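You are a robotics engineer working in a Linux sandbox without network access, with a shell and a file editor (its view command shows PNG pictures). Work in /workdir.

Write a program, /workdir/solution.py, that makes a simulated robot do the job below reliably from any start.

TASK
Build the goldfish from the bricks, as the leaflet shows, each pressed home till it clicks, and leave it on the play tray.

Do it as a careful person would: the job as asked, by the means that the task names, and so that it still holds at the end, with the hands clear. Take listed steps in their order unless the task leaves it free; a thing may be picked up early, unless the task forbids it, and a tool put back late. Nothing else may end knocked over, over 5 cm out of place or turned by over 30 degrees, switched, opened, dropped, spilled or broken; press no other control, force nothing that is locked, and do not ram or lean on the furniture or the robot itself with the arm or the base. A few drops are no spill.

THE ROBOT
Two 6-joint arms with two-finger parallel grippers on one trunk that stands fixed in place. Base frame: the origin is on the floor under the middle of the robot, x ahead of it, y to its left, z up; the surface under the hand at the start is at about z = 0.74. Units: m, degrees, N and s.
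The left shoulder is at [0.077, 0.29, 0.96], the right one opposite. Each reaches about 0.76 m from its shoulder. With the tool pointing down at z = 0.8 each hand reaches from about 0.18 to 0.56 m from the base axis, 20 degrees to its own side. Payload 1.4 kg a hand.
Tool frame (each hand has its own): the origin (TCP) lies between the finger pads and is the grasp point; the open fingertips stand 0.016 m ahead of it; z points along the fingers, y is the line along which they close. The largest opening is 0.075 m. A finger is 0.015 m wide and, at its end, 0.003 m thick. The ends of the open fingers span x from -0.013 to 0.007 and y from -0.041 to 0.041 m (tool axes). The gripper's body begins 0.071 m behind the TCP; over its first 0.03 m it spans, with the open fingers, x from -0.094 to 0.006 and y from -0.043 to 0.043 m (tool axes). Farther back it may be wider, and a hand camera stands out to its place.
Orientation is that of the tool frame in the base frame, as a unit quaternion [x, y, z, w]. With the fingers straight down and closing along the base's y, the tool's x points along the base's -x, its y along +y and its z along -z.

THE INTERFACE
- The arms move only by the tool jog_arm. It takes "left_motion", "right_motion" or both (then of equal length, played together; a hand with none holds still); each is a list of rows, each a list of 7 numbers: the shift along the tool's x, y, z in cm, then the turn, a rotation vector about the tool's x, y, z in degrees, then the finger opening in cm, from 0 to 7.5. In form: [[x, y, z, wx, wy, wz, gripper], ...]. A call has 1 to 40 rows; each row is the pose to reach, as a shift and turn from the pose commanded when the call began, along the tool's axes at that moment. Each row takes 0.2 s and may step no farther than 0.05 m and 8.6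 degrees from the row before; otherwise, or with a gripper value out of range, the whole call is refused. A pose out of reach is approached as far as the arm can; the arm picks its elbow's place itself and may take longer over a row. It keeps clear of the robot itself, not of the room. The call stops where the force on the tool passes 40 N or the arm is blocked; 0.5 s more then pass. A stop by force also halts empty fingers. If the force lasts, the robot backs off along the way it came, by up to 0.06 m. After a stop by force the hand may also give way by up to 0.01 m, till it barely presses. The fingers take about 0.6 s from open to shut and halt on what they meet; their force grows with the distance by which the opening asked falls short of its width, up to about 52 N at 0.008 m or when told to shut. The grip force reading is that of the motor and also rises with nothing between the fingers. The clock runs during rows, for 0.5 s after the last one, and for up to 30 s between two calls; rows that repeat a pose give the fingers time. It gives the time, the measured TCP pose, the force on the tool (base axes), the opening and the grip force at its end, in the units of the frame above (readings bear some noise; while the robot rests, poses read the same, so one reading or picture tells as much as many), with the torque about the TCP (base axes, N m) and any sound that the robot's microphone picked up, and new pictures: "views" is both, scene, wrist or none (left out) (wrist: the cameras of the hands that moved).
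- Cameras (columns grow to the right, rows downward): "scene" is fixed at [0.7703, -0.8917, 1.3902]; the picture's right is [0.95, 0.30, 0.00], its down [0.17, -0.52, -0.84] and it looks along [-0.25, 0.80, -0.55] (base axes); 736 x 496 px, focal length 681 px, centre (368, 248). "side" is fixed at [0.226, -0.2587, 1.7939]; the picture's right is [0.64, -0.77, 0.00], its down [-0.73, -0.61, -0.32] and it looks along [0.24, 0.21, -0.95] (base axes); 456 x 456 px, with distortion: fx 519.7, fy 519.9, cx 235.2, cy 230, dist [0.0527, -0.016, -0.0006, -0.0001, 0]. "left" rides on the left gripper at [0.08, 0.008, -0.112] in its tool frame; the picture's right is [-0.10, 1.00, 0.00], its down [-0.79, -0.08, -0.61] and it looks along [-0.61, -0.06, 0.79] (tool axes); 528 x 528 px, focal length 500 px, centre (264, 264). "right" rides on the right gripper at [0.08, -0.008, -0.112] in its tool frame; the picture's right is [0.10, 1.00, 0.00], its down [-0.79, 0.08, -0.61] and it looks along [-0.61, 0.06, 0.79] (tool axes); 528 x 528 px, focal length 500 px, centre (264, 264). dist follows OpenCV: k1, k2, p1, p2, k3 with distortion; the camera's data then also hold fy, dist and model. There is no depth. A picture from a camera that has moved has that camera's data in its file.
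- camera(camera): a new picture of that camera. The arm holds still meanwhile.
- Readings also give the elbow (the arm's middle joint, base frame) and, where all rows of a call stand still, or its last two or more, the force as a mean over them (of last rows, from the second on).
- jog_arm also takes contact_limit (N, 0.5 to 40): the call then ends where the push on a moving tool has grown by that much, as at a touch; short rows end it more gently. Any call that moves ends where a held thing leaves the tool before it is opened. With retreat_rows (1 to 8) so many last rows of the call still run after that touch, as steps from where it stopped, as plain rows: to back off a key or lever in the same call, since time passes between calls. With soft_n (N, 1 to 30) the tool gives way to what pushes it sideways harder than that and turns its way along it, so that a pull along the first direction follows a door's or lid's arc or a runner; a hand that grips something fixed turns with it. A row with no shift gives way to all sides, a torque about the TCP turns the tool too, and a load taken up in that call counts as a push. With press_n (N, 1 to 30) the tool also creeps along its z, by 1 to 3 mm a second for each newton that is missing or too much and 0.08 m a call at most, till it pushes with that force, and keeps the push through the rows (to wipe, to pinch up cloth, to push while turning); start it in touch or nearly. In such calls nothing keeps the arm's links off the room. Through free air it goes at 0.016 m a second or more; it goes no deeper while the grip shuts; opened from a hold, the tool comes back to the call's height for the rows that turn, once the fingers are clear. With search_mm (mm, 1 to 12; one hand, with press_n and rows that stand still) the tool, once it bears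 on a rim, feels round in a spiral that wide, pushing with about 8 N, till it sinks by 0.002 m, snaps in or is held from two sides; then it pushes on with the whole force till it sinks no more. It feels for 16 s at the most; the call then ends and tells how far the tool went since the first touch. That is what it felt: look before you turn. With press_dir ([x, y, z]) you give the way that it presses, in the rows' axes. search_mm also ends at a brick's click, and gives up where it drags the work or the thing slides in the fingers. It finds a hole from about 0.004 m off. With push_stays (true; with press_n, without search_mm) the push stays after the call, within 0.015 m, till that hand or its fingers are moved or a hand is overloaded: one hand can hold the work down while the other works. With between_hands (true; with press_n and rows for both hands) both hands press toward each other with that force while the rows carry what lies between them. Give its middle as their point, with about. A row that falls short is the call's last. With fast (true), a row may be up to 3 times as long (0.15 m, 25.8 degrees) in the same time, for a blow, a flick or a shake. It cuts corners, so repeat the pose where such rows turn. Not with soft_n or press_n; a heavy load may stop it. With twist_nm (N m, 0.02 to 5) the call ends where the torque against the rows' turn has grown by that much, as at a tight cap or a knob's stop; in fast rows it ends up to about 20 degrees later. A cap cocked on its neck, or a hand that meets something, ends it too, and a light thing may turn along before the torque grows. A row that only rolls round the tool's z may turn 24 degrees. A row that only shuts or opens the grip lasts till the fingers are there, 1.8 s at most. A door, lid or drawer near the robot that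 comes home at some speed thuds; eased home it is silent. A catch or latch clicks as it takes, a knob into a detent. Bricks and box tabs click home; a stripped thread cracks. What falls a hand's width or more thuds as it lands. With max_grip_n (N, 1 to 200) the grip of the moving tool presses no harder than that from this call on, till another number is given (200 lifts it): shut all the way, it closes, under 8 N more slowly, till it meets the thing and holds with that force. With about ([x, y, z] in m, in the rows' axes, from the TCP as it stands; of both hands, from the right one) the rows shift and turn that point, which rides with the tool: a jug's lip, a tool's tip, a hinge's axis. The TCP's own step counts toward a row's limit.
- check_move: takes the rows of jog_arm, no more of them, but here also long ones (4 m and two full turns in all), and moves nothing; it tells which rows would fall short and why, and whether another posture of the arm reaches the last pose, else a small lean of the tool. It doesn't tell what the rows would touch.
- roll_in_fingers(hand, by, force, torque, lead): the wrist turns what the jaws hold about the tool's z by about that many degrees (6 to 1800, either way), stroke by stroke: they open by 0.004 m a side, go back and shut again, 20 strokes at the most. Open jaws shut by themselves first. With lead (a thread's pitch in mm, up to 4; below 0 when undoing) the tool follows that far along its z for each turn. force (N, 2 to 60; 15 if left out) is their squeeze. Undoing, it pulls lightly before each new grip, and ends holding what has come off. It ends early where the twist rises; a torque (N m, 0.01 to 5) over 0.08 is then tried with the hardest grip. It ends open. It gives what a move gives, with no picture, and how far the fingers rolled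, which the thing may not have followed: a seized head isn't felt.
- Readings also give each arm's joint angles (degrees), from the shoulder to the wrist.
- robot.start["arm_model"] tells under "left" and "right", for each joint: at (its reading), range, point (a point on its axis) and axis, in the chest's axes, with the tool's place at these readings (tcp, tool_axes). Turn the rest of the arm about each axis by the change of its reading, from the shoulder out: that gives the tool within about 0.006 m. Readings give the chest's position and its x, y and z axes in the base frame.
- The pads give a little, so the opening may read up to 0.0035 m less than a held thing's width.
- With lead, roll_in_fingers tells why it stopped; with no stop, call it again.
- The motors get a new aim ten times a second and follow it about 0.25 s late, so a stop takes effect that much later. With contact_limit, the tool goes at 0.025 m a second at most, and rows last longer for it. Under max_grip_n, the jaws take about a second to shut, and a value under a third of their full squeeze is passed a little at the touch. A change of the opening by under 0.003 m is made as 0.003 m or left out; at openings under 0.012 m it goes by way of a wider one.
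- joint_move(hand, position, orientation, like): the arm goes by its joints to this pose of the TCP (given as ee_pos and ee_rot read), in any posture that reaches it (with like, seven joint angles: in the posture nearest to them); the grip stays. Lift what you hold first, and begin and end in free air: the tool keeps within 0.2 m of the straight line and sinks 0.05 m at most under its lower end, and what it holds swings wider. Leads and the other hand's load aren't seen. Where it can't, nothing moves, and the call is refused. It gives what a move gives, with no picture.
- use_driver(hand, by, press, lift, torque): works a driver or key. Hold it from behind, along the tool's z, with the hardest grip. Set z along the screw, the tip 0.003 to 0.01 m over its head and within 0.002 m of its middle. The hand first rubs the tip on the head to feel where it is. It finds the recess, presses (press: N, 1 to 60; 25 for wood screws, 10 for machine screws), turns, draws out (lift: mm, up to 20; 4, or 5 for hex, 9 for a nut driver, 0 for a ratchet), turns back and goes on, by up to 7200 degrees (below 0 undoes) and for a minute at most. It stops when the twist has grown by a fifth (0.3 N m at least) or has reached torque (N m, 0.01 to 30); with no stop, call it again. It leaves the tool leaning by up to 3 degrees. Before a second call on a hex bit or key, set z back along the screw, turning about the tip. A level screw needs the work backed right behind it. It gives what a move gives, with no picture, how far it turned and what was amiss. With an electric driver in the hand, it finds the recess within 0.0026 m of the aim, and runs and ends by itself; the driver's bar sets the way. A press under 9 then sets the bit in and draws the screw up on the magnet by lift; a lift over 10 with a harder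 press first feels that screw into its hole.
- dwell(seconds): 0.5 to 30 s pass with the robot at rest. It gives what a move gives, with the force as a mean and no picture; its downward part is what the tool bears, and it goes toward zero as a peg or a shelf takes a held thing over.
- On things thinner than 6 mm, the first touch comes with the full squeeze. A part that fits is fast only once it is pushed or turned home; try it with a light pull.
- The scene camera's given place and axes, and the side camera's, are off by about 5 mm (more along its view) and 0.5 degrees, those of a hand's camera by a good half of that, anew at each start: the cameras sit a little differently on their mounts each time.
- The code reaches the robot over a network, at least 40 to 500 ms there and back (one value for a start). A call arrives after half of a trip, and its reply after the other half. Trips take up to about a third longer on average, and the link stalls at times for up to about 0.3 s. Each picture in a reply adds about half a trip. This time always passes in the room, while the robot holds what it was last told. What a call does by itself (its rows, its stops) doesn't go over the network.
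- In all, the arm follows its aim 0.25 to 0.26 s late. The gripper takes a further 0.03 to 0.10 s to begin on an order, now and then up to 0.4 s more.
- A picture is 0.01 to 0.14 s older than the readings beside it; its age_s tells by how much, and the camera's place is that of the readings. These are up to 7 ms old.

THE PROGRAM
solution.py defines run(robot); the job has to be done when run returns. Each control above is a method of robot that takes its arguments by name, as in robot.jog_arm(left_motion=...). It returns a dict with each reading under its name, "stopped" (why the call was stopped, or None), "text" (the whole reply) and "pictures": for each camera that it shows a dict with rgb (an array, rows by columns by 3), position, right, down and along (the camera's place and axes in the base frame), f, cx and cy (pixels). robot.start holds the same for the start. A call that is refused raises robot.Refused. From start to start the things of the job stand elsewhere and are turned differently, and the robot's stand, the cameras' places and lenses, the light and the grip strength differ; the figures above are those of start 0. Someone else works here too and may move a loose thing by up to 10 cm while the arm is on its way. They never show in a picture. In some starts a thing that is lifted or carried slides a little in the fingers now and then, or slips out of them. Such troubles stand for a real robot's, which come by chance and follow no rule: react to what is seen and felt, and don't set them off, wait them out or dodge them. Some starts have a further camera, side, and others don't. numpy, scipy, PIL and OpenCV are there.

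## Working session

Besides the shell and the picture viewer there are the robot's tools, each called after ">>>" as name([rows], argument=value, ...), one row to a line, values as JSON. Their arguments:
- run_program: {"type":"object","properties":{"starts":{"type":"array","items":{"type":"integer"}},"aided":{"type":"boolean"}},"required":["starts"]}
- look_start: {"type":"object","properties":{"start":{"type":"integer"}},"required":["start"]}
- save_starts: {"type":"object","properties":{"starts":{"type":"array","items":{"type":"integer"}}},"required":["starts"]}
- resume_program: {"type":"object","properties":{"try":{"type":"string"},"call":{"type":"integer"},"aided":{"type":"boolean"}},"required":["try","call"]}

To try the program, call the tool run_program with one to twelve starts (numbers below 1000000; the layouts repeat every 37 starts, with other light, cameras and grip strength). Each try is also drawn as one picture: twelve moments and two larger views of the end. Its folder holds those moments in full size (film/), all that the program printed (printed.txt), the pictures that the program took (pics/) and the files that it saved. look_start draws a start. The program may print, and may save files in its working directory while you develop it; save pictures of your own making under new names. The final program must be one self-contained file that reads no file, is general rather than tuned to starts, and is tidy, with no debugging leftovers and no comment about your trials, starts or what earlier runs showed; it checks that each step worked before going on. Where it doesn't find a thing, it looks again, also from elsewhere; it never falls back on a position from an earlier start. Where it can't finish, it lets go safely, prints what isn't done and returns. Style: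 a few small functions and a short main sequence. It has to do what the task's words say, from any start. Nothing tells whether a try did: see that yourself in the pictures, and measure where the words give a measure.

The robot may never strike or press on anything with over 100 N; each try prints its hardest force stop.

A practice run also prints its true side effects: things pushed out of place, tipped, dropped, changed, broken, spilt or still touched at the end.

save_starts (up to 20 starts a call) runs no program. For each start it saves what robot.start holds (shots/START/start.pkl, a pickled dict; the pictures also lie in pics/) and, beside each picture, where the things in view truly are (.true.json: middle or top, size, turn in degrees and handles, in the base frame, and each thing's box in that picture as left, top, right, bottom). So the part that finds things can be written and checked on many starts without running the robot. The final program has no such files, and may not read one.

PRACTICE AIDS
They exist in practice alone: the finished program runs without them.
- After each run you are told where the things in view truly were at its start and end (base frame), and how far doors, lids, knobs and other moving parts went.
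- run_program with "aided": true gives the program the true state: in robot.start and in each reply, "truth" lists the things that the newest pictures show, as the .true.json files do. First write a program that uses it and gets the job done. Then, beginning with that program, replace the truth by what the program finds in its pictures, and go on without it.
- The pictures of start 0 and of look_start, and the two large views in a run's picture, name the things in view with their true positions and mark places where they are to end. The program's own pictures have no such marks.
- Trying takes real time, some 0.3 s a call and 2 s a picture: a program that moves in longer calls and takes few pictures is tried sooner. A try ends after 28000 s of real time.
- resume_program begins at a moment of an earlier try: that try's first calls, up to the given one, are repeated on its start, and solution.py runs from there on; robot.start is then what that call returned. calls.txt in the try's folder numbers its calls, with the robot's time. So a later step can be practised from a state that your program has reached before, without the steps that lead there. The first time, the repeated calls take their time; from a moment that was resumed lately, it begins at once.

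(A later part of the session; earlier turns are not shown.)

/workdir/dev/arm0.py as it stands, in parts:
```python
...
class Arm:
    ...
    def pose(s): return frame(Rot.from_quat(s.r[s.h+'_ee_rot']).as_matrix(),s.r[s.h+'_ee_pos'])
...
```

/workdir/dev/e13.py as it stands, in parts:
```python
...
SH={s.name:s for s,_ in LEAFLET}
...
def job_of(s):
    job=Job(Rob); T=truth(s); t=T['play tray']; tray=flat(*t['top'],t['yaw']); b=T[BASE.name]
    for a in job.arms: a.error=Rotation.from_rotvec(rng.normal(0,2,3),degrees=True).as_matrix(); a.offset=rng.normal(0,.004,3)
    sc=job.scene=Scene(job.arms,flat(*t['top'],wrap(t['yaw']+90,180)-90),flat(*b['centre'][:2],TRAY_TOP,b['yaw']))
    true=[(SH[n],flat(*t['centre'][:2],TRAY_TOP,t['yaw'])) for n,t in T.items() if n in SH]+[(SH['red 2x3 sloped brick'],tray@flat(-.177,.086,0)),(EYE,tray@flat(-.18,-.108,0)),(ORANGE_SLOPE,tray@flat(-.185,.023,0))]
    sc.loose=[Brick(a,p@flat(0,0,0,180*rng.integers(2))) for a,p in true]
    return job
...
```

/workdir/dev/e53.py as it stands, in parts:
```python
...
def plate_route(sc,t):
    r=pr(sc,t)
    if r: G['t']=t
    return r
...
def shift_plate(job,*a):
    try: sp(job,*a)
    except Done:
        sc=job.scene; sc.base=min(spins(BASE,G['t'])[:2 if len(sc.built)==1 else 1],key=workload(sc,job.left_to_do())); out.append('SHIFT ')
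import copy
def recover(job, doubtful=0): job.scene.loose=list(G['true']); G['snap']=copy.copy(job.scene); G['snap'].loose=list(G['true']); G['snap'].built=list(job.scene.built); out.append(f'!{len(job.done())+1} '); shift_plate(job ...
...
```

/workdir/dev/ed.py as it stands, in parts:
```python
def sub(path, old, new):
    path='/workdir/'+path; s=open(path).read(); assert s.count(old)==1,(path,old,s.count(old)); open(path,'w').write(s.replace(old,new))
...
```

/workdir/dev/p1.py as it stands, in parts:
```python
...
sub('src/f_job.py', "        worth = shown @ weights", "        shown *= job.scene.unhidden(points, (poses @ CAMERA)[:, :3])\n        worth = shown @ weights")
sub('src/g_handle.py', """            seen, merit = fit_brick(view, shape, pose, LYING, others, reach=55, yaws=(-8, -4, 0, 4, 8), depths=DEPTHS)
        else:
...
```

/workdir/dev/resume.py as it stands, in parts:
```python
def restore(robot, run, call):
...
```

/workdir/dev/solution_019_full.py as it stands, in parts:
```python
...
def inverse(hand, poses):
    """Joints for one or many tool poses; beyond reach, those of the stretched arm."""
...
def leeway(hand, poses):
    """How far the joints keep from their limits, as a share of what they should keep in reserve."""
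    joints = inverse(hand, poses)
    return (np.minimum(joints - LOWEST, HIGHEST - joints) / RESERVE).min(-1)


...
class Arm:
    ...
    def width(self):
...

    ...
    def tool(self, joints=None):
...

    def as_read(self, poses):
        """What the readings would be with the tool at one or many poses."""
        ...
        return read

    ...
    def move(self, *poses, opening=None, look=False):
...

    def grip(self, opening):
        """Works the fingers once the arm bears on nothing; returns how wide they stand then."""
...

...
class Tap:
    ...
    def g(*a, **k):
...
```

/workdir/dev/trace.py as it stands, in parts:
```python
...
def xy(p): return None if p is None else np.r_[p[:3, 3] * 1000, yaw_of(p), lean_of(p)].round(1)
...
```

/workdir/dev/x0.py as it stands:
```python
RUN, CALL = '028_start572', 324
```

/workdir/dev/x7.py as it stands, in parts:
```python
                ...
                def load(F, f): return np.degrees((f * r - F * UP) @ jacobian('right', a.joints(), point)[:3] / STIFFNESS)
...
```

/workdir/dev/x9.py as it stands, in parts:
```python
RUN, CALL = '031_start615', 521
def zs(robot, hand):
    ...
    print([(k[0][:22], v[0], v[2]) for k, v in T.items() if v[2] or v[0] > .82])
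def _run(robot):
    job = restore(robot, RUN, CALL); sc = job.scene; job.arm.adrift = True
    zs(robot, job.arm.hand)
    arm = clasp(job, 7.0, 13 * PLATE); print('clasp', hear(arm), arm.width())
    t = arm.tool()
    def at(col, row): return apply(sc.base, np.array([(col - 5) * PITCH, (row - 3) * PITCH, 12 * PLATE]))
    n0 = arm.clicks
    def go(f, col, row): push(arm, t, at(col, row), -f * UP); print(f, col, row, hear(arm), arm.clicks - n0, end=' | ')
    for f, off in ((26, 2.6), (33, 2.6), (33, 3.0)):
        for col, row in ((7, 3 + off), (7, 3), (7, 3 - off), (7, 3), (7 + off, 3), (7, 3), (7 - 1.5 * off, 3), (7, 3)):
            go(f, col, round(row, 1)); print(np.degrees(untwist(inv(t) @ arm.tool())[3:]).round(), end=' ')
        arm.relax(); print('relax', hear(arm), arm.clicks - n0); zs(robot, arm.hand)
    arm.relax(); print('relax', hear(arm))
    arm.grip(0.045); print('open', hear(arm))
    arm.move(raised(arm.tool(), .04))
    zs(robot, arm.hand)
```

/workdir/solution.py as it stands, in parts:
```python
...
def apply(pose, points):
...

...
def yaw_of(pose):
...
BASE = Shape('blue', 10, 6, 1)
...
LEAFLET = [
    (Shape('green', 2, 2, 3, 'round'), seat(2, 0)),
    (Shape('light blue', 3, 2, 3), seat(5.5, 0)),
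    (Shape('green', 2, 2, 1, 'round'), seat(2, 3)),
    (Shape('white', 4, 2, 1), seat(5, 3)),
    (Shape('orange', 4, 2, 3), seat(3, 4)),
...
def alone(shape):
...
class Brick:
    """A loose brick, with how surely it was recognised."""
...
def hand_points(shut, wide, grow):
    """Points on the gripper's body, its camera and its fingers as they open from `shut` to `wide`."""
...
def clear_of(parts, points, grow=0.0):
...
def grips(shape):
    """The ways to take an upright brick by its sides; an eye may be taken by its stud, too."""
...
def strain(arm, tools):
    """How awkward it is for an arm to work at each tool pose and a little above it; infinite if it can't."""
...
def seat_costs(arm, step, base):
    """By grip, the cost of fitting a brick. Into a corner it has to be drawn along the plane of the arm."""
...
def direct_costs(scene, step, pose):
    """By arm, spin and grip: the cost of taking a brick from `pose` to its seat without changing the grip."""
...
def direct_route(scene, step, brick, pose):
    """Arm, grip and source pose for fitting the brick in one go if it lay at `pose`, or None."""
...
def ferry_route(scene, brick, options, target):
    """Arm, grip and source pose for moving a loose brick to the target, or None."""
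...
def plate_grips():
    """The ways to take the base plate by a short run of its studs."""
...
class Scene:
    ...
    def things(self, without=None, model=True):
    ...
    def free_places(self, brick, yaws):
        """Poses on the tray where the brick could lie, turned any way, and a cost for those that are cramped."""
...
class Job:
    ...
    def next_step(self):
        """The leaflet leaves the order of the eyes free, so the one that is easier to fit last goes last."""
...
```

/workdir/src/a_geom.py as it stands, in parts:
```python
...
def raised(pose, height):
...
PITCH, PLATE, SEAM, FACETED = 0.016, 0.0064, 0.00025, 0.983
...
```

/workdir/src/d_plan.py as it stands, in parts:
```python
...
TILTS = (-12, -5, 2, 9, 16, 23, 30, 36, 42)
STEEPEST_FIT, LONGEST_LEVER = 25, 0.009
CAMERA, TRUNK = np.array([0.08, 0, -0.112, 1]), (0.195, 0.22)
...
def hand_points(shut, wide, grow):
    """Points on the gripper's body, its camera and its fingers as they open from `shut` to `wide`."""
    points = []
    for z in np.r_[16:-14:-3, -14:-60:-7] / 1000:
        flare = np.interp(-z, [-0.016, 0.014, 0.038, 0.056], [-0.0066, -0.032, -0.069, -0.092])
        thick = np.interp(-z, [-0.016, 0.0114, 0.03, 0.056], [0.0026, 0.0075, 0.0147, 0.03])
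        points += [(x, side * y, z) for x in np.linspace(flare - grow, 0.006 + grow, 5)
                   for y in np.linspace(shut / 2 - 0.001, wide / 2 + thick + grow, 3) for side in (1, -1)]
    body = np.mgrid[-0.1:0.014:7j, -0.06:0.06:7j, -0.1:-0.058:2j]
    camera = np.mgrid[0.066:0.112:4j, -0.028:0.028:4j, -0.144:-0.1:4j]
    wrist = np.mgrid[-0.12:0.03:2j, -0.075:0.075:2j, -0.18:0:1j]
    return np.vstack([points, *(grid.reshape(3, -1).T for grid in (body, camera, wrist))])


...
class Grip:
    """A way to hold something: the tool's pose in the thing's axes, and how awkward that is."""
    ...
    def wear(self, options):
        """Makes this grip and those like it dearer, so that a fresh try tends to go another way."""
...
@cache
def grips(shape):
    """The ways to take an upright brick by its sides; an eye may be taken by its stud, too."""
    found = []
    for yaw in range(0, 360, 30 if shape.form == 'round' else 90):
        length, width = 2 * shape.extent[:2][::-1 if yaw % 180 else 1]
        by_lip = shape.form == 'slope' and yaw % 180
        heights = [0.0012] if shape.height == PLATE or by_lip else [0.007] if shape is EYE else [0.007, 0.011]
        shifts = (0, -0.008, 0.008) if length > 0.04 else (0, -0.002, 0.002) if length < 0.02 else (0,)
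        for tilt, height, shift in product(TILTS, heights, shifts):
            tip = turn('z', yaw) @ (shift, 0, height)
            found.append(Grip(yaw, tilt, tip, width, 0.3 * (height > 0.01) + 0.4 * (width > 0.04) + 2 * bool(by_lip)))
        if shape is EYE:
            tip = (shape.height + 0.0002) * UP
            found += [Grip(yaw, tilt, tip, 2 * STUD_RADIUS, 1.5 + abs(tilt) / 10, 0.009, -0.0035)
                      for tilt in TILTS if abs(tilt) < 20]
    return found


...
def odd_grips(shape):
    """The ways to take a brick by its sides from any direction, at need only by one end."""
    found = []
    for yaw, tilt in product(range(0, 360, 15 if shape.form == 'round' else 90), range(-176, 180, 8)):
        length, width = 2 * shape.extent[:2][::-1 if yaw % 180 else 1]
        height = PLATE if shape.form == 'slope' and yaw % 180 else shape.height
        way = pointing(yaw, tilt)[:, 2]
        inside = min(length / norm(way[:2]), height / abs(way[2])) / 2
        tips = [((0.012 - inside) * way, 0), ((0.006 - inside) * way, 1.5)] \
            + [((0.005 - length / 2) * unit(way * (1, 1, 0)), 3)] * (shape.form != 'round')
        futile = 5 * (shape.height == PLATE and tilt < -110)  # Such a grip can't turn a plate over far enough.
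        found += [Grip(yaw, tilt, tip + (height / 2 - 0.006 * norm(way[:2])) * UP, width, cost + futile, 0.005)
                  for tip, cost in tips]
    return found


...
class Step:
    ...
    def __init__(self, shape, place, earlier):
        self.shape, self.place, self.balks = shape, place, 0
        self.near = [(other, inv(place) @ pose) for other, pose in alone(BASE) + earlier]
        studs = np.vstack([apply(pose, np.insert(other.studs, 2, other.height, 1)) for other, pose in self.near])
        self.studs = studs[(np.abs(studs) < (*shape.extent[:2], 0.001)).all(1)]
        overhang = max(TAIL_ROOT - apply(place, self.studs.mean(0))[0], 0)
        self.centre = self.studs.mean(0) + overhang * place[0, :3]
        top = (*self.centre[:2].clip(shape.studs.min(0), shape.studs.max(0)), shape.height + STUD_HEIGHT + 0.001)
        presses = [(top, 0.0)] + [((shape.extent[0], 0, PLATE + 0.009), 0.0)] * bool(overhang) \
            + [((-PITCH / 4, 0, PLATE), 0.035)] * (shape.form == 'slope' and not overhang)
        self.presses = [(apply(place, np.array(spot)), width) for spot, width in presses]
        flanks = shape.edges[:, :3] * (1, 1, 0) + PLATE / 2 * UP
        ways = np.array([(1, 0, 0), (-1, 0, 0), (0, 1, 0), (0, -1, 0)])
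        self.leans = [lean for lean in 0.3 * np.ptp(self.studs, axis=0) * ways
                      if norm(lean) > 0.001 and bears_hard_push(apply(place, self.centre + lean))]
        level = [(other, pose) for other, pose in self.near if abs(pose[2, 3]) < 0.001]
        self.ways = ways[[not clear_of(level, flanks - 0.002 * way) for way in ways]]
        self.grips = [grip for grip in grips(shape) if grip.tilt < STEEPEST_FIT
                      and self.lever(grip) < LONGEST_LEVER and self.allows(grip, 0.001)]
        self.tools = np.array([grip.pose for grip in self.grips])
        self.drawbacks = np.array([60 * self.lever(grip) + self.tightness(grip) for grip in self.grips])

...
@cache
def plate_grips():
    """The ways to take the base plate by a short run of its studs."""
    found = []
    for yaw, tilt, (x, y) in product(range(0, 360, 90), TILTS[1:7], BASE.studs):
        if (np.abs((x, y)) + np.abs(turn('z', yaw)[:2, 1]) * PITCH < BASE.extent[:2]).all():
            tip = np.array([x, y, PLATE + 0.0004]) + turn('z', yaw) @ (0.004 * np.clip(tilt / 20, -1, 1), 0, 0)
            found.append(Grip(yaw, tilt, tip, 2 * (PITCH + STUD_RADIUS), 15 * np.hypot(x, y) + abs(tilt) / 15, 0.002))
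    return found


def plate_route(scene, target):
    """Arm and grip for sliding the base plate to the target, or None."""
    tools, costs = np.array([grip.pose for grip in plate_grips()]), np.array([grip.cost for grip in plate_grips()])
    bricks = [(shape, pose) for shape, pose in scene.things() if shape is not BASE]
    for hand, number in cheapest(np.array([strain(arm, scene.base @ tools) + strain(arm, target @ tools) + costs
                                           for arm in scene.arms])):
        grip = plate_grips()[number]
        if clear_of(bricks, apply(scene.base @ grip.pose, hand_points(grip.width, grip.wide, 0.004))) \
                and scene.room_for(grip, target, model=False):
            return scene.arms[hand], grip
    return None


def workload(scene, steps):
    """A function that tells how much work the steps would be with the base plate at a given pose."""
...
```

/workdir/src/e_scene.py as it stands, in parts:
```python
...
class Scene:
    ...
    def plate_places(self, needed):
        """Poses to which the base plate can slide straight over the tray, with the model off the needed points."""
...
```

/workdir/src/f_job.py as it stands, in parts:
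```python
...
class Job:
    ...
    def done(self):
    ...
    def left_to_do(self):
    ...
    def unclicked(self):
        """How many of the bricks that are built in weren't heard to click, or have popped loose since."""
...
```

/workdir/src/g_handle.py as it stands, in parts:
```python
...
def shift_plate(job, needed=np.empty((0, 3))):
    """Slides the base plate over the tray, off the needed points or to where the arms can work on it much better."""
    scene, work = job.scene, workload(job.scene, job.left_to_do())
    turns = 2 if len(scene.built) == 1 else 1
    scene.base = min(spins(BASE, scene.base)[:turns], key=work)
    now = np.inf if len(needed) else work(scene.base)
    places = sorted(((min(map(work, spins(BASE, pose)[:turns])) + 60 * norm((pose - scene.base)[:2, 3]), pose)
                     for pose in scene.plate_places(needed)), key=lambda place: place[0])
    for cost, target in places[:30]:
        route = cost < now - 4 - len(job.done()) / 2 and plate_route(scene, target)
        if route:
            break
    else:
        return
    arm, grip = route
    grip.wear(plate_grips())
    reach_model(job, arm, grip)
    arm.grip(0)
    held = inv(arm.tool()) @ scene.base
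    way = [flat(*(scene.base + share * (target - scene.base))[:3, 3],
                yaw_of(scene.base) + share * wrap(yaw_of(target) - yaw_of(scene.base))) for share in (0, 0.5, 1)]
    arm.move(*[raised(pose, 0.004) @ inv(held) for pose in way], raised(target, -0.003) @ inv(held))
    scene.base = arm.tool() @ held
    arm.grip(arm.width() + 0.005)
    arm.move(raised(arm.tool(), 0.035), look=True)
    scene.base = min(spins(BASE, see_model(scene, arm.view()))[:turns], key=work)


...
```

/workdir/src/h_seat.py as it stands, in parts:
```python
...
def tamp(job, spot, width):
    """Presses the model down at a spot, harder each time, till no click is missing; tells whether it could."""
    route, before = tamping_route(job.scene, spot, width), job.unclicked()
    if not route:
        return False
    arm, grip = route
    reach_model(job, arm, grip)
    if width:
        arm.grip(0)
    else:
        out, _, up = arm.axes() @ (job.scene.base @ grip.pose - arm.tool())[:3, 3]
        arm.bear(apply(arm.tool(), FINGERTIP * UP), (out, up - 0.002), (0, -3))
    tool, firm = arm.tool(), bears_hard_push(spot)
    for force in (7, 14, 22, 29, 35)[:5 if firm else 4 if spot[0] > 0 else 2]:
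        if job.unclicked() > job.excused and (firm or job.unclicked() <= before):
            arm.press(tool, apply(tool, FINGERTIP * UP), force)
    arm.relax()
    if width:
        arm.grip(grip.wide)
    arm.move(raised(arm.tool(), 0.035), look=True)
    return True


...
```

```bash
cd /workdir; sed -i 's/range(-176, 180, 8)/range(-175, 180, 8)/' src/d_plan.py; ./build.sh; cd dev; (timeout 560 python -W error e53.py 0.3 1 5 10 13 17 20 24 2 3 4 6 7 > /tmp/a.log 2>&1 &) ; timeout 560 python -W error e53.py 0.2 22 29 30 31 36 0 11 18 19 27 33 > /tmp/b.log 2>&1; sleep 10; cat /tmp/a.log /tmp/b.log | awk '{n=gsub(/>/,">"); m=gsub(/!/,"!"); k=gsub(/SHIFT/,"SHIFT"); r=gsub(/R/,"R"); print $1,$2,"moves",n,"setbacks",m,"shifts",k,"rescues",r}'
```

```text
Exception ignored moves 1 setbacks 0 shifts 0 rescues 0
Traceback (most moves 0 setbacks 0 shifts 0 rescues 0
File "/workdir/dev/common.py", moves 0 setbacks 0 shifts 0 rescues 0
def start(s): moves 0 setbacks 0 shifts 0 rescues 0
ResourceWarning: unclosed moves 1 setbacks 0 shifts 0 rescues 2
Exception ignored moves 1 setbacks 0 shifts 0 rescues 0
Traceback (most moves 0 setbacks 0 shifts 0 rescues 0
File "/workdir/dev/common.py", moves 0 setbacks 0 shifts 0 rescues 0
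for t moves 0 setbacks 0 shifts 0 rescues 0
ResourceWarning: unclosed moves 1 setbacks 0 shifts 0 rescues 1
Exception ignored moves 1 setbacks 0 shifts 0 rescues 0
Traceback (most moves 0 setbacks 0 shifts 0 rescues 0
File "/workdir/dev/common.py", moves 0 setbacks 0 shifts 0 rescues 0
for t moves 0 setbacks 0 shifts 0 rescues 0
ResourceWarning: unclosed moves 1 setbacks 0 shifts 0 rescues 1
Exception ignored moves 1 setbacks 0 shifts 0 rescues 0
Traceback (most moves 0 setbacks 0 shifts 0 rescues 0
File "/workdir/dev/common.py", moves 0 setbacks 0 shifts 0 rescues 0
for t moves 0 setbacks 0 shifts 0 rescues 0
ResourceWarning: unclosed moves 1 setbacks 0 shifts 0 rescues 1
Exception ignored moves 1 setbacks 0 shifts 0 rescues 0
Traceback (most moves 0 setbacks 0 shifts 0 rescues 0
File "/workdir/dev/common.py", moves 0 setbacks 0 shifts 0 rescues 0
for t moves 0 setbacks 0 shifts 0 rescues 0
ResourceWarning: unclosed moves 1 setbacks 0 shifts 0 rescues 1
1 OK moves 5 setbacks 0 shifts 1 rescues 0
Exception ignored moves 1 setbacks 0 shifts 0 rescues 0
Traceback (most moves 0 setbacks 0 shifts 0 rescues 0
File "/workdir/dev/common.py", moves 0 setbacks 0 shifts 0 rescues 0
for t moves 0 setbacks 0 shifts 0 rescues 0
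ResourceWarning: unclosed moves 1 setbacks 0 shifts 0 rescues 1
Exception ignored moves 1 setbacks 0 shifts 0 rescues 0
Traceback (most moves 0 setbacks 0 shifts 0 rescues 0
File "/workdir/dev/common.py", moves 0 setbacks 0 shifts 0 rescues 0
for t moves 0 setbacks 0 shifts 0 rescues 0
ResourceWarning: unclosed moves 1 setbacks 0 shifts 0 rescues 1
Exception ignored moves 1 setbacks 0 shifts 0 rescues 0
Traceback (most moves 0 setbacks 0 shifts 0 rescues 0
File "/workdir/dev/common.py", moves 0 setbacks 0 shifts 0 rescues 0
for t moves 0 setbacks 0 shifts 0 rescues 0
ResourceWarning: unclosed moves 1 setbacks 0 shifts 0 rescues 1
Exception ignored moves 1 setbacks 0 shifts 0 rescues 0
Traceback (most moves 0 setbacks 0 shifts 0 rescues 0
File "/workdir/dev/common.py", moves 0 setbacks 0 shifts 0 rescues 0
for t moves 0 setbacks 0 shifts 0 rescues 0
ResourceWarning: unclosed moves 1 setbacks 0 shifts 0 rescues 1
Exception ignored moves 1 setbacks 0 shifts 0 rescues 0
Traceback (most moves 0 setbacks 0 shifts 0 rescues 0
File "/workdir/dev/common.py", moves 0 setbacks 0 shifts 0 rescues 0
def start(s): moves 0 setbacks 0 shifts 0 rescues 0
ResourceWarning: unclosed moves 1 setbacks 0 shifts 0 rescues 2
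Exception ignored moves 1 setbacks 0 shifts 0 rescues 0
Traceback (most moves 0 setbacks 0 shifts 0 rescues 0
File "/workdir/dev/common.py", moves 0 setbacks 0 shifts 0 rescues 0
for t moves 0 setbacks 0 shifts 0 rescues 0
ResourceWarning: unclosed moves 1 setbacks 0 shifts 0 rescues 1
Exception ignored moves 1 setbacks 0 shifts 0 rescues 0
Traceback (most moves 0 setbacks 0 shifts 0 rescues 0
File "/workdir/dev/common.py", moves 0 setbacks 0 shifts 0 rescues 0
for t moves 0 setbacks 0 shifts 0 rescues 0
ResourceWarning: unclosed moves 1 setbacks 0 shifts 0 rescues 1
Exception ignored moves 1 setbacks 0 shifts 0 rescues 0
Traceback (most moves 0 setbacks 0 shifts 0 rescues 0
File "/workdir/dev/common.py", moves 0 setbacks 0 shifts 0 rescues 0
for t moves 0 setbacks 0 shifts 0 rescues 0
ResourceWarning: unclosed moves 1 setbacks 0 shifts 0 rescues 1
Exception ignored moves 1 setbacks 0 shifts 0 rescues 0
Traceback (most moves 0 setbacks 0 shifts 0 rescues 0
File "/workdir/dev/common.py", moves 0 setbacks 0 shifts 0 rescues 0
for t moves 0 setbacks 0 shifts 0 rescues 0
ResourceWarning: unclosed moves 1 setbacks 0 shifts 0 rescues 1
22 OK moves 7 setbacks 0 shifts 1 rescues 0
Exception ignored moves 1 setbacks 0 shifts 0 rescues 0
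Traceback (most moves 0 setbacks 0 shifts 0 rescues 0
File "/workdir/dev/common.py", moves 0 setbacks 0 shifts 0 rescues 0
for t moves 0 setbacks 0 shifts 0 rescues 0
ResourceWarning: unclosed moves 1 setbacks 0 shifts 0 rescues 1
Exception ignored moves 1 setbacks 0 shifts 0 rescues 0
Traceback (most moves 0 setbacks 0 shifts 0 rescues 0
File "/workdir/dev/common.py", moves 0 setbacks 0 shifts 0 rescues 0
for t moves 0 setbacks 0 shifts 0 rescues 0
ResourceWarning: unclosed moves 1 setbacks 0 shifts 0 rescues 1
Exception ignored moves 1 setbacks 0 shifts 0 rescues 0
Traceback (most moves 0 setbacks 0 shifts 0 rescues 0
File "/workdir/dev/common.py", moves 0 setbacks 0 shifts 0 rescues 0
for t moves 0 setbacks 0 shifts 0 rescues 0
ResourceWarning: unclosed moves 1 setbacks 0 shifts 0 rescues 1
Exception ignored moves 1 setbacks 0 shifts 0 rescues 0
Traceback (most moves 0 setbacks 0 shifts 0 rescues 0
File "/workdir/dev/common.py", moves 0 setbacks 0 shifts 0 rescues 0
for t moves 0 setbacks 0 shifts 0 rescues 0
ResourceWarning: unclosed moves 1 setbacks 0 shifts 0 rescues 1
29 OK moves 3 setbacks 0 shifts 0 rescues 0
Exception ignored moves 1 setbacks 0 shifts 0 rescues 0
Traceback (most moves 0 setbacks 0 shifts 0 rescues 0
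File "/workdir/dev/common.py", moves 0 setbacks 0 shifts 0 rescues 0
for t moves 0 setbacks 0 shifts 0 rescues 0
ResourceWarning: unclosed moves 1 setbacks 0 shifts 0 rescues 1
Exception ignored moves 1 setbacks 0 shifts 0 rescues 0
Traceback (most moves 0 setbacks 0 shifts 0 rescues 0
File "/workdir/dev/common.py", moves 0 setbacks 0 shifts 0 rescues 0
for t moves 0 setbacks 0 shifts 0 rescues 0
ResourceWarning: unclosed moves 1 setbacks 0 shifts 0 rescues 1
Exception ignored moves 1 setbacks 0 shifts 0 rescues 0
Traceback (most moves 0 setbacks 0 shifts 0 rescues 0
File "/workdir/dev/common.py", moves 0 setbacks 0 shifts 0 rescues 0
for t moves 0 setbacks 0 shifts 0 rescues 0
ResourceWarning: unclosed moves 1 setbacks 0 shifts 0 rescues 1
Exception ignored moves 1 setbacks 0 shifts 0 rescues 0
Traceback (most moves 0 setbacks 0 shifts 0 rescues 0
File "/workdir/dev/common.py", moves 0 setbacks 0 shifts 0 rescues 0
for t moves 0 setbacks 0 shifts 0 rescues 0
ResourceWarning: unclosed moves 1 setbacks 0 shifts 0 rescues 1
30 OK moves 6 setbacks 0 shifts 0 rescues 0
Exception ignored moves 1 setbacks 0 shifts 0 rescues 0
Traceback (most moves 0 setbacks 0 shifts 0 rescues 0
File "/workdir/dev/common.py", moves 0 setbacks 0 shifts 0 rescues 0
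for t moves 0 setbacks 0 shifts 0 rescues 0
ResourceWarning: unclosed moves 1 setbacks 0 shifts 0 rescues 1
Exception ignored moves 1 setbacks 0 shifts 0 rescues 0
Traceback (most moves 0 setbacks 0 shifts 0 rescues 0
File "/workdir/dev/common.py", moves 0 setbacks 0 shifts 0 rescues 0
for t moves 0 setbacks 0 shifts 0 rescues 0
ResourceWarning: unclosed moves 1 setbacks 0 shifts 0 rescues 1
Exception ignored moves 1 setbacks 0 shifts 0 rescues 0
Traceback (most moves 0 setbacks 0 shifts 0 rescues 0
File "/workdir/dev/common.py", moves 0 setbacks 0 shifts 0 rescues 0
for t moves 0 setbacks 0 shifts 0 rescues 0
ResourceWarning: unclosed moves 1 setbacks 0 shifts 0 rescues 1
Exception ignored moves 1 setbacks 0 shifts 0 rescues 0
Traceback (most moves 0 setbacks 0 shifts 0 rescues 0
File "/workdir/dev/common.py", moves 0 setbacks 0 shifts 0 rescues 0
for t moves 0 setbacks 0 shifts 0 rescues 0
ResourceWarning: unclosed moves 1 setbacks 0 shifts 0 rescues 1
31 OK moves 10 setbacks 1 shifts 1 rescues 1
Exception ignored moves 1 setbacks 0 shifts 0 rescues 0
Traceback (most moves 0 setbacks 0 shifts 0 rescues 0
File "/workdir/dev/common.py", moves 0 setbacks 0 shifts 0 rescues 0
for t moves 0 setbacks 0 shifts 0 rescues 0
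ResourceWarning: unclosed moves 1 setbacks 0 shifts 0 rescues 1
Exception ignored moves 1 setbacks 0 shifts 0 rescues 0
Traceback (most moves 0 setbacks 0 shifts 0 rescues 0
File "/workdir/dev/common.py", moves 0 setbacks 0 shifts 0 rescues 0
for t moves 0 setbacks 0 shifts 0 rescues 0
ResourceWarning: unclosed moves 1 setbacks 0 shifts 0 rescues 1
Exception ignored moves 1 setbacks 0 shifts 0 rescues 0
Traceback (most moves 0 setbacks 0 shifts 0 rescues 0
File "/workdir/dev/common.py", moves 0 setbacks 0 shifts 0 rescues 0
for t moves 0 setbacks 0 shifts 0 rescues 0
ResourceWarning: unclosed moves 1 setbacks 0 shifts 0 rescues 1
Exception ignored moves 1 setbacks 0 shifts 0 rescues 0
Traceback (most moves 0 setbacks 0 shifts 0 rescues 0
File "/workdir/dev/common.py", moves 0 setbacks 0 shifts 0 rescues 0
for t moves 0 setbacks 0 shifts 0 rescues 0
ResourceWarning: unclosed moves 1 setbacks 0 shifts 0 rescues 1
36 OK moves 6 setbacks 0 shifts 0 rescues 0
Exception ignored moves 1 setbacks 0 shifts 0 rescues 0
Traceback (most moves 0 setbacks 0 shifts 0 rescues 0
File "/workdir/dev/common.py", moves 0 setbacks 0 shifts 0 rescues 0
for t moves 0 setbacks 0 shifts 0 rescues 0
ResourceWarning: unclosed moves 1 setbacks 0 shifts 0 rescues 1
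Exception ignored moves 1 setbacks 0 shifts 0 rescues 0
Traceback (most moves 0 setbacks 0 shifts 0 rescues 0
File "/workdir/dev/common.py", moves 0 setbacks 0 shifts 0 rescues 0
for t moves 0 setbacks 0 shifts 0 rescues 0
ResourceWarning: unclosed moves 1 setbacks 0 shifts 0 rescues 1
Exception ignored moves 1 setbacks 0 shifts 0 rescues 0
Traceback (most moves 0 setbacks 0 shifts 0 rescues 0
File "/workdir/dev/common.py", moves 0 setbacks 0 shifts 0 rescues 0
for t moves 0 setbacks 0 shifts 0 rescues 0
ResourceWarning: unclosed moves 1 setbacks 0 shifts 0 rescues 1
Exception ignored moves 1 setbacks 0 shifts 0 rescues 0
Traceback (most moves 0 setbacks 0 shifts 0 rescues 0
File "/workdir/dev/common.py", moves 0 setbacks 0 shifts 0 rescues 0
for t moves 0 setbacks 0 shifts 0 rescues 0
ResourceWarning: unclosed moves 1 setbacks 0 shifts 0 rescues 1
0 OK moves 9 setbacks 0 shifts 0 rescues 0
Exception ignored moves 1 setbacks 0 shifts 0 rescues 0
Traceback (most moves 0 setbacks 0 shifts 0 rescues 0
File "/workdir/dev/common.py", moves 0 setbacks 0 shifts 0 rescues 0
for t moves 0 setbacks 0 shifts 0 rescues 0
ResourceWarning: unclosed moves 1 setbacks 0 shifts 0 rescues 1
Exception ignored moves 1 setbacks 0 shifts 0 rescues 0
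Traceback (most moves 0 setbacks 0 shifts 0 rescues 0
File "/workdir/dev/common.py", moves 0 setbacks 0 shifts 0 rescues 0
for t moves 0 setbacks 0 shifts 0 rescues 0
ResourceWarning: unclosed moves 1 setbacks 0 shifts 0 rescues 1
Exception ignored moves 1 setbacks 0 shifts 0 rescues 0
Traceback (most moves 0 setbacks 0 shifts 0 rescues 0
File "/workdir/dev/common.py", moves 0 setbacks 0 shifts 0 rescues 0
for t moves 0 setbacks 0 shifts 0 rescues 0
ResourceWarning: unclosed moves 1 setbacks 0 shifts 0 rescues 1
Exception ignored moves 1 setbacks 0 shifts 0 rescues 0
Traceback (most moves 0 setbacks 0 shifts 0 rescues 0
File "/workdir/dev/common.py", moves 0 setbacks 0 shifts 0 rescues 0
for t moves 0 setbacks 0 shifts 0 rescues 0
ResourceWarning: unclosed moves 1 setbacks 0 shifts 0 rescues 1
11 OK moves 6 setbacks 0 shifts 1 rescues 0
Exception ignored moves 1 setbacks 0 shifts 0 rescues 0
Traceback (most moves 0 setbacks 0 shifts 0 rescues 0
File "/workdir/dev/common.py", moves 0 setbacks 0 shifts 0 rescues 0
for t moves 0 setbacks 0 shifts 0 rescues 0
ResourceWarning: unclosed moves 1 setbacks 0 shifts 0 rescues 1
Exception ignored moves 1 setbacks 0 shifts 0 rescues 0
Traceback (most moves 0 setbacks 0 shifts 0 rescues 0
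File "/workdir/dev/common.py", moves 0 setbacks 0 shifts 0 rescues 0
for t moves 0 setbacks 0 shifts 0 rescues 0
ResourceWarning: unclosed moves 1 setbacks 0 shifts 0 rescues 1
Exception ignored moves 1 setbacks 0 shifts 0 rescues 0
Traceback (most moves 0 setbacks 0 shifts 0 rescues 0
File "/workdir/dev/common.py", moves 0 setbacks 0 shifts 0 rescues 0
for t moves 0 setbacks 0 shifts 0 rescues 0
ResourceWarning: unclosed moves 1 setbacks 0 shifts 0 rescues 1
Exception ignored moves 1 setbacks 0 shifts 0 rescues 0
Traceback (most moves 0 setbacks 0 shifts 0 rescues 0
File "/workdir/dev/common.py", moves 0 setbacks 0 shifts 0 rescues 0
for t moves 0 setbacks 0 shifts 0 rescues 0
ResourceWarning: unclosed moves 1 setbacks 0 shifts 0 rescues 1
18 OK moves 5 setbacks 0 shifts 1 rescues 0
Exception ignored moves 1 setbacks 0 shifts 0 rescues 0
Traceback (most moves 0 setbacks 0 shifts 0 rescues 0
File "/workdir/dev/common.py", moves 0 setbacks 0 shifts 0 rescues 0
for t moves 0 setbacks 0 shifts 0 rescues 0
ResourceWarning: unclosed moves 1 setbacks 0 shifts 0 rescues 1
Exception ignored moves 1 setbacks 0 shifts 0 rescues 0
Traceback (most moves 0 setbacks 0 shifts 0 rescues 0
File "/workdir/dev/common.py", moves 0 setbacks 0 shifts 0 rescues 0
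for t moves 0 setbacks 0 shifts 0 rescues 0
ResourceWarning: unclosed moves 1 setbacks 0 shifts 0 rescues 1
Exception ignored moves 1 setbacks 0 shifts 0 rescues 0
Traceback (most moves 0 setbacks 0 shifts 0 rescues 0
File "/workdir/dev/common.py", moves 0 setbacks 0 shifts 0 rescues 0
for t moves 0 setbacks 0 shifts 0 rescues 0
ResourceWarning: unclosed moves 1 setbacks 0 shifts 0 rescues 1
Exception ignored moves 1 setbacks 0 shifts 0 rescues 0
Traceback (most moves 0 setbacks 0 shifts 0 rescues 0
File "/workdir/dev/common.py", moves 0 setbacks 0 shifts 0 rescues 0
for t moves 0 setbacks 0 shifts 0 rescues 0
ResourceWarning: unclosed moves 1 setbacks 0 shifts 0 rescues 1
19 OK moves 8 setbacks 0 shifts 1 rescues 0
Exception ignored moves 1 setbacks 0 shifts 0 rescues 0
Traceback (most moves 0 setbacks 0 shifts 0 rescues 0
File "/workdir/dev/common.py", moves 0 setbacks 0 shifts 0 rescues 0
for t moves 0 setbacks 0 shifts 0 rescues 0
ResourceWarning: unclosed moves 1 setbacks 0 shifts 0 rescues 1
Exception ignored moves 1 setbacks 0 shifts 0 rescues 0
Traceback (most moves 0 setbacks 0 shifts 0 rescues 0
File "/workdir/dev/common.py", moves 0 setbacks 0 shifts 0 rescues 0
for t moves 0 setbacks 0 shifts 0 rescues 0
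ResourceWarning: unclosed moves 1 setbacks 0 shifts 0 rescues 1
Exception ignored moves 1 setbacks 0 shifts 0 rescues 0
Traceback (most moves 0 setbacks 0 shifts 0 rescues 0
File "/workdir/dev/common.py", moves 0 setbacks 0 shifts 0 rescues 0
for t moves 0 setbacks 0 shifts 0 rescues 0
ResourceWarning: unclosed moves 1 setbacks 0 shifts 0 rescues 1
Exception ignored moves 1 setbacks 0 shifts 0 rescues 0
Traceback (most moves 0 setbacks 0 shifts 0 rescues 0
File "/workdir/dev/common.py", moves 0 setbacks 0 shifts 0 rescues 0
for t moves 0 setbacks 0 shifts 0 rescues 0
ResourceWarning: unclosed moves 1 setbacks 0 shifts 0 rescues 1
27 OK moves 1 setbacks 0 shifts 1 rescues 0
Exception ignored moves 1 setbacks 0 shifts 0 rescues 0
Traceback (most moves 0 setbacks 0 shifts 0 rescues 0
File "/workdir/dev/common.py", moves 0 setbacks 0 shifts 0 rescues 0
for t moves 0 setbacks 0 shifts 0 rescues 0
ResourceWarning: unclosed moves 1 setbacks 0 shifts 0 rescues 1
Exception ignored moves 1 setbacks 0 shifts 0 rescues 0
Traceback (most moves 0 setbacks 0 shifts 0 rescues 0
File "/workdir/dev/common.py", moves 0 setbacks 0 shifts 0 rescues 0
for t moves 0 setbacks 0 shifts 0 rescues 0
ResourceWarning: unclosed moves 1 setbacks 0 shifts 0 rescues 1
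Exception ignored moves 1 setbacks 0 shifts 0 rescues 0
Traceback (most moves 0 setbacks 0 shifts 0 rescues 0
File "/workdir/dev/common.py", moves 0 setbacks 0 shifts 0 rescues 0
for t moves 0 setbacks 0 shifts 0 rescues 0
ResourceWarning: unclosed moves 1 setbacks 0 shifts 0 rescues 1
Exception ignored moves 1 setbacks 0 shifts 0 rescues 0
Traceback (most moves 0 setbacks 0 shifts 0 rescues 0
File "/workdir/dev/common.py", moves 0 setbacks 0 shifts 0 rescues 0
for t moves 0 setbacks 0 shifts 0 rescues 0
ResourceWarning: unclosed moves 1 setbacks 0 shifts 0 rescues 1
33 OK moves 4 setbacks 0 shifts 1 rescues 0
```

```bash
cd /workdir/dev; grep -a "^31 " /tmp/b.log | cut -c1-250; sed 's/^import copy/import copy; S.PATIENCE=3/' e53.py > e53b.py; timeout 400 python -W error::RuntimeWarning e53b.py 0.3 1 5 2>&1 | cut -c1-250 | tail -5; cp /tmp/f_5.png v.png
```

```text
31 OK SHIFT l30>l16 ~l9 l16 !4 Rr1>l42b12>l2 r23 l2 l23 r23 l2 l-5 ~l30>l-5 r9>r23 ~r9>l2 r2>l2 r16>l2s ~r9>l-5 r9>l16  11
1 OK SHIFT l23 ~l2 l16 r23>l2 r23 l2 l9 ~r23 l2 ~l16 ~l16 r23 ~r9>l2 r23>l2 ~r9>l2s l16 r9>l9  6
5 FAILED SHIFT l23 l16 ~l23 r42b12>l16 r23 l16 ~l16 ~r36>l23 ~l9 l23 ~l16 !12 Rr25>Rr9>Rr1>Rr1>!12 Rr9>Rr1>Rr1>Rr17> 39
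  bare ('right', 0, 9) [ 0.48 -0.24] 45.00000000000001 [array([-0.44,  0.1 ,  0.4 ]), array([ 1.13, -1.56, -1.5 ])]
  model in way False 837 0
```

View /workdir/dev/v.png

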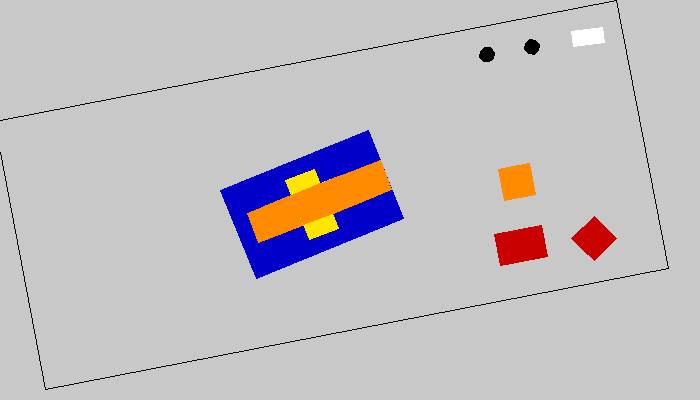

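```bash
cd /workdir/dev; cat >> e53b.py <<'EOF'
    if not ok:
        pickle.dump((sc.tray,sc.base,[(b.shape.name,b.pose) for b in sc.loose],len(sc.built),[(a.error,a.offset) for a in job.arms]),open(f'/tmp/dead_{s}.pkl','wb'))
EOF
timeout 400 python e53b.py 0.3 1 5 > /dev/null; cat > e84.py <<'EOF'
from common import *
import e13
from solution import *
s=int(sys.argv[1]); tray,base,loose,n,E=pickle.load(open(f'/tmp/dead_{s}.pkl','rb'))
job=e13.job_of(s); sc=job.scene; sc.tray,sc.base=tray,base; sc.loose=[Brick(e13.SH[a],p) for a,p in loose]; sc.built=alone(BASE)+LEAFLET[:n-1]
for a,(e,o) in zip(job.arms,E): a.error,a.offset=e,o
st=job.next_step(); b=[b for b in sc.loose if b.shape is st.shape][0]
print(base[:2,3],yaw_of(base),len(st.grips),sorted({(g.yaw,g.tilt) for g in st.grips}))
for a in job.arms:
    c=seat_costs(a,st,base); print(a.hand,[(st.grips[i].yaw,st.grips[i].tilt,round(float(c[i]),1)) for i in np.argsort(c)[:5]])
st.balks=3
stops,cr=sc.free_places(b,yaw_of(base)+np.arange(0,360,30)); print(len(stops)//12,'spots')
good=[p for p in stops if np.isfinite(direct_costs(sc,st,p).min())]; print(len(good),'with finite direct costs; y range',min(p[1,3] for p in good))
opts=[g for g in grips(b.shape) if norm(g.tip[:2])<.001]; T=np.array([g.pose for g in opts])
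good=[p for p in good if np.isfinite(strain(job.arms[1],p@T).min())]; print(len(good),'right arm reaches',sorted({tuple(p[:2,3].round(2).tolist()) for p in good}))
print(sum(bool(ferry_route(sc,b,opts,p)) for p in good),sum(bool(direct_route(sc,st,b,p)) for p in good))
G=plate_grips(); bricks=[(s,p) for s,p in sc.things() if s is not BASE]
ok=[g for g in G if clear_of(bricks,apply(base@g.pose,hand_points(g.width,g.wide,.004)))]; print(len(G),len(ok),sorted({(g.yaw,g.tilt) for g in ok}))
for a in job.arms: print(a.hand,np.isfinite(strain(a,base@np.array([g.pose for g in ok]))).sum())
EOF
python e84.py 5
```

```text
[0.52 0.04] 111.99999999999999 24 [(0, -12), (0, -5), (0, 2), (0, 9), (0, 16), (0, 23), (180, -12), (180, -5), (180, 2), (180, 9), (180, 16), (180, 23)]
left [(0, -12, inf), (0, -12, inf), (0, -5, inf), (0, -5, inf), (0, 2, inf)]
right [(0, -12, inf), (0, -12, inf), (0, -5, inf), (0, -5, inf), (0, 2, inf)]
123 spotsTraceback (most recent call last):
  File "/workdir/dev/e84.py", line 13, in <module>
    good=[p for p in stops if np.isfinite(direct_costs(sc,st,p).min())]; print(len(good),'with finite direct costs; y range',min(p[1,3] for p in good))
                                                                                                                             ~~~^^^^^^^^^^^^^^^^^^^^^^
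ValueError: min() iterable argument is empty
```

```bash
cd /workdir/dev; python - <<'EOF'
s=open('e84.py').read().split('\n')
s=[l for l in s if not l.startswith(('good','opts','print(sum','stops'))]
s.append('''w=workload(sc,job.left_to_do()); print('now',w(base)); P=sorted(sc.plate_places(np.empty((0,3))),key=lambda p:w(p)+60*norm((p-base)[:2,3]))
for p in P[:4]: print(p[:2,3],round(yaw_of(p)),w(p),plate_route(sc,p))
for a in job.arms:
    T=a.as_read(base@st.place@st.tools); L=leeway(a.hand,T); print(a.hand,L.max(),inverse(a.hand,T)[L.argmax()])
''')
open('e84.py','w').write('\n'.join(s))
EOF
python e84.py 5 | tail -n +4
```

```text
1056 30 [(0, -5), (0, 2), (90, -5), (90, 2), (270, -5), (270, 2)]
left 0
right 0
now 58.58
[0.46 0.01] 102 13.47595422109338 None
[0.49 0.03] 82 16.027930489482056 None
[0.48 0.03] 82 15.330950086034086 None
[ 0.46 -0.01] 102 13.280000000000001 None
left 0.09277209843626846 [-36.97  77.07  21.58  85.54   3.05  31.3 ]
right 0.09277209843626846 [ 38.39  77.18  21.58  86.07 -12.51 -74.73]
```

```bash
cd /workdir && cat > /tmp/ed3.py <<'EOF'
import sys; sys.path.insert(0,'/workdir/dev')
from ed import sub
sub('src/d_plan.py', "[-0.0066, -0.032, -0.069, -0.092]", "[-0.0066, -0.032, -0.064, -0.083]")
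sub('src/d_plan.py', '''def plate_grips():
    """The ways to take the base plate by a short run of its studs."""
    found = []
    for yaw, tilt, (x, y) in product(range(0, 360, 90), TILTS[1:7], BASE.studs):
''', '''def plate_grips(built):
    """The ways to take the base plate by a short run of its studs, or by the fish if so many bricks are built in."""
    found = [Grip(yaw, tilt, place[:3, 3] + (shift, 0, 0.009), CLASP, 2 - 15 * place[2, 3])
             for (shape, place), yaw, tilt, shift in product(LEAFLET[4:built], (0, 180), TILTS, (-0.008, 0, 0.008))
             if shape.form == 'box' and shape.height > PLATE and len(shape.studs) > 2]
    for yaw, tilt, (x, y) in product(range(0, 360, 90), TILTS[1:7], BASE.studs):
''')
sub('src/d_plan.py', '''    tools, costs = np.array([grip.pose for grip in plate_grips()]), np.array([grip.cost for grip in plate_grips()])
''', '''    options = plate_grips(len(scene.built) - 1)
    tools, costs = np.array([grip.pose for grip in options]), np.array([grip.cost for grip in options])
''')
sub('src/d_plan.py', "grip = plate_grips()[number]", "grip = options[number]")
sub('src/d_plan.py', "[((-PITCH / 4, 0, PLATE), 0.035)]", "[((-PITCH / 4, 0, PLATE), CLASP)]")
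sub('src/d_plan.py', "STEEPEST_FIT, LONGEST_LEVER = 25, 0.009", "STEEPEST_FIT, LONGEST_LEVER, CLASP = 25, 0.009, 0.035")
sub('src/g_handle.py', "grip.wear(plate_grips())", "grip.wear(plate_grips(len(job.done())))")
sub('src/g_handle.py', '''    arm.grip(arm.width() + 0.005)
    arm.move(raised(arm.tool(), 0.035), look=True)
    scene.base = min''', '''    arm.grip(grip.wide)
    arm.move(raised(arm.tool(), 0.045), look=True)
    scene.base = min''')
EOF
python /tmp/ed3.py; ./build.sh; cd dev; sed -i 's/plate_grips()/plate_grips(n-1)/' e84.py; python e84.py 5 | tail -n +4 | cut -c1-200; grep -n "np.array(\[grip.pose for" ../src/*.py
```

```text
1218 126 [(0, -12), (0, -5), (0, 2), (0, 9), (0, 16), (0, 23), (0, 30), (0, 36), (0, 42), (90, -5), (90, 2), (180, -12), (180, -5), (180, 2), (180, 9), (180, 16), (180, 23), (180, 30), (180, 36), (180
left 26
right 0
now 58.58
[0.46 0.01] 102 13.47595422109338 (<solution.Arm object at 0x7f22a43846e0>, <solution.Grip object at 0x7f22a1b923f0>)
[0.49 0.03] 82 16.027930489482056 (<solution.Arm object at 0x7f22a43846e0>, <solution.Grip object at 0x7f22a1b923f0>)
[0.48 0.03] 82 15.330950086034086 (<solution.Arm object at 0x7f22a43846e0>, <solution.Grip object at 0x7f22a1b923f0>)
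[ 0.46 -0.01] 102 13.280000000000001 (<solution.Arm object at 0x7f22a43846e0>, <solution.Grip object at 0x7f22a1b923f0>)
left 0.09277209843626846 [-36.97  77.07  21.58  85.54   3.05  31.3 ]
right 0.09277209843626846 [ 38.39  77.18  21.58  86.07 -12.51 -74.73]
../src/d_plan.py:121:        self.tools = np.array([grip.pose for grip in self.grips])
../src/d_plan.py:187:    tools, costs = np.array([grip.pose for grip in options]), np.array([grip.cost for grip in options])
../src/d_plan.py:201:    tools, costs = np.array([grip.pose for grip in options]), np.array([grip.cost for grip in options])
../src/d_plan.py:217:    tools, costs = brick.pose @ np.array([grip.pose for grip in options]), np.array([grip.cost for grip in options])
../src/d_plan.py:253:    tools, costs = np.array([grip.pose for grip in options]), np.array([grip.cost for grip in options])
../src/d_plan.py:277:    tools, costs = np.array([grip.pose for grip in options]), np.array([grip.cost for grip in options])
```

```bash
cd /workdir && cat > /tmp/ed4.py <<'EOF'
import sys; sys.path.insert(0,'/workdir/dev')
from ed import sub
p='/workdir/src/d_plan.py'; s=open(p).read()
s=s.replace("tools, costs = brick.pose @ np.array([grip.pose for grip in options]), np.array([grip.cost for grip in options])","tools, costs = tabulate(options, brick.pose)")
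s=s.replace("tools, costs = np.array([grip.pose for grip in options]), np.array([grip.cost for grip in options])","tools, costs = tabulate(options)")
open(p,'w').write(s)
sub('src/d_plan.py','''@cache
def grips(shape):''','''def tabulate(options, pose=np.eye(4)):
    """The tool poses and the costs of these grips on a thing at this pose."""
    return pose @ np.array([grip.pose for grip in options]), np.array([grip.cost for grip in options])


@cache
def grips(shape):''')
EOF
python /tmp/ed4.py; python - <<'EOF'
s=open('/workdir/dev/x9.py').read()
s=s[:s.index("def _run")]+'''def _run(robot):
    job = restore(robot, RUN, CALL); sc = job.scene; job.arm.adrift = True
    job.steps.append(job.steps[11])
    for spot in ((0.06, 0, .004), (-0.05, 0, .004), (0, 0.02, 0.004), (0, -0.02, 0.004)):
        n = job.unclicked(); shift_plate(job, apply(sc.base, np.array([spot]))); print(xy(sc.base), job.unclicked() - n, [(t['centre'], t['yaw']) for t in robot.camera(camera='scene')['truth'] if 'base' in t['name']])
    zs(robot, job.arm.hand)
_pr = plate_route
def plate_route(sc, t):
    r = _pr(sc, t)
    if r: print('target', xy(t), r[0].hand, r[1].yaw, r[1].tilt, r[1].tip * 1e3)
    return r
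'''
open('/workdir/dev/x10.py','w').write(s)
EOF
./build.sh dev/tap.py dev/trace.py dev/resume.py dev/x0.py dev/x10.py
```

```text
(no output)
```

>>> resume_program(try="031_start615", call=521, aided=true)

```text
start 615: the program ran to its end; ended at 1540 s after 43 calls; force stops 0; side effects: none; picture: runs/035_start615/film.png
truly, at the start (base frame, m): play tray top [0.461, 0.013, 0.744], turned -83.0 degrees; blue base plate middle [0.395, 0.004, 0.749], turned 98.0 degrees; light blue two-by-three brick middle [0.544, 0.044, 0.756], turned -84.0 degrees; green round brick middle [0.38, -0.136, 0.756], turned -82.0 degrees; white two-by-four building plate middle [0.392, 0.269, 0.749], turned -80.0 degrees; green round plate middle [0.442, -0.132, 0.749], turned 99.0 degrees; orange two-by-four brick middle [0.452, 0.278, 0.756], turned 98.0 degrees; orange two-by-three brick middle [0.511, -0.192, 0.756], turned 100.0 degrees; yellow two-by-four building plate middle [0.45, -0.211, 0.749], turned 97.0 degrees; orange two-by-three building plate middle [0.534, 0.121, 0.749], turned -84.0 degrees; orange two-by-four building plate middle [0.514, 0.282, 0.749], turned -82.0 degrees; orange two-by-two brick middle [0.389, -0.202, 0.756], turned -86.0 degrees; orange two-by-two sloped brick middle [0.5, -0.126, 0.756], turned -85.0 degrees; red two-by-two sloped brick middle [0.404, 0.193, 0.756], turned 94.0 degrees; white one-by-two brick middle [0.32, 0.28, 0.756], turned -86.0 degrees; black round brick middle [0.326, 0.223, 0.756], turned 99.0 degrees
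truly, at the end (base frame, m): play tray top [0.461, 0.013, 0.744], turned -83.0 degrees; blue base plate middle [0.45, -0.014, 0.749], turned 66.0 degrees; green round brick middle [0.47, 0.03, 0.762], turned -114.0 degrees; orange two-by-four brick middle [0.463, 0.015, 0.788], turned 66.0 degrees; yellow two-by-four building plate middle [0.45, -0.014, 0.801], turned 156.0 degrees; orange two-by-three building plate middle [0.433, -0.05, 0.801], turned -114.0 degrees; orange two-by-four building plate middle [0.469, 0.03, 0.8], turned 66.0 degrees; orange two-by-two sloped brick middle [0.436, -0.043, 0.833], turned -114.0 degrees; red two-by-two sloped brick middle [0.476, 0.044, 0.813], turned -114.0 degrees; black round brick middle [0.426, -0.047, 0.813], turned -19.0 degrees; black round brick middle [0.44, -0.054, 0.813], turned 123.0 degrees; orange two-by-two sloped brick middle [0.463, 0.015, 0.813], turned 66.0 degrees; red two-by-three sloped brick middle [0.453, -0.007, 0.833], turned 66.0 degrees; play tray middle [0.461, 0.013, 0.746], turned -83.0 degrees; goldfish leaflet middle [0.805, -0.022, 0.873], turned -90.0 degrees; green soccer jersey middle [0.438, 0.668, 0.772], its own corners (two of the hem, then the upper outer ends) [[0.445, 0.649, 0.761], [0.453, 0.669, 0.741], [0.38, 0.693, 0.741], [0.544, 0.681, 0.747]], the middle of its top edge [0.448, 0.73, 0.741], 19% lying open
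target [427.5   4.4 744.  -53.5   0. ] left 90 2 [-8.   40.4   7.01]
[423.9   5.6 742.3 -54.9   0.6] 0 [([0.425, 0.004, 0.749], 125.0)]
target [459.6  10.  742.3 -84.9   0. ] right 180 9 [ 8.    0.   67.54]
[455.4   8.6 743.5 -84.3   0.2] 0 [([0.456, 0.009, 0.749], 96.0)]
target [407.7   2.8 743.5 -94.3   0. ] left 0 9 [ 8.    0.   67.54]
[414.2   1.5 744.8 -94.3   0.4] 0 [([0.416, 0.003, 0.749], 85.0)]
target [ 452.4  -14.   744.8 -114.3    0. ] right 180 9 [ 0.    0.   67.54]
[ 450.7  -14.4  743.9 -114.1    0.4] 0 [([0.45, -0.014, 0.749], 66.0)]
[('orange two-by-two slop', 0.833, 0), ('red two-by-three slope', 0.833, 0), ('goldfish leaflet', 0.873, 0)]
real time 181 in calls 172 calls 44 pictures 23 clock None
BUILT 17
```

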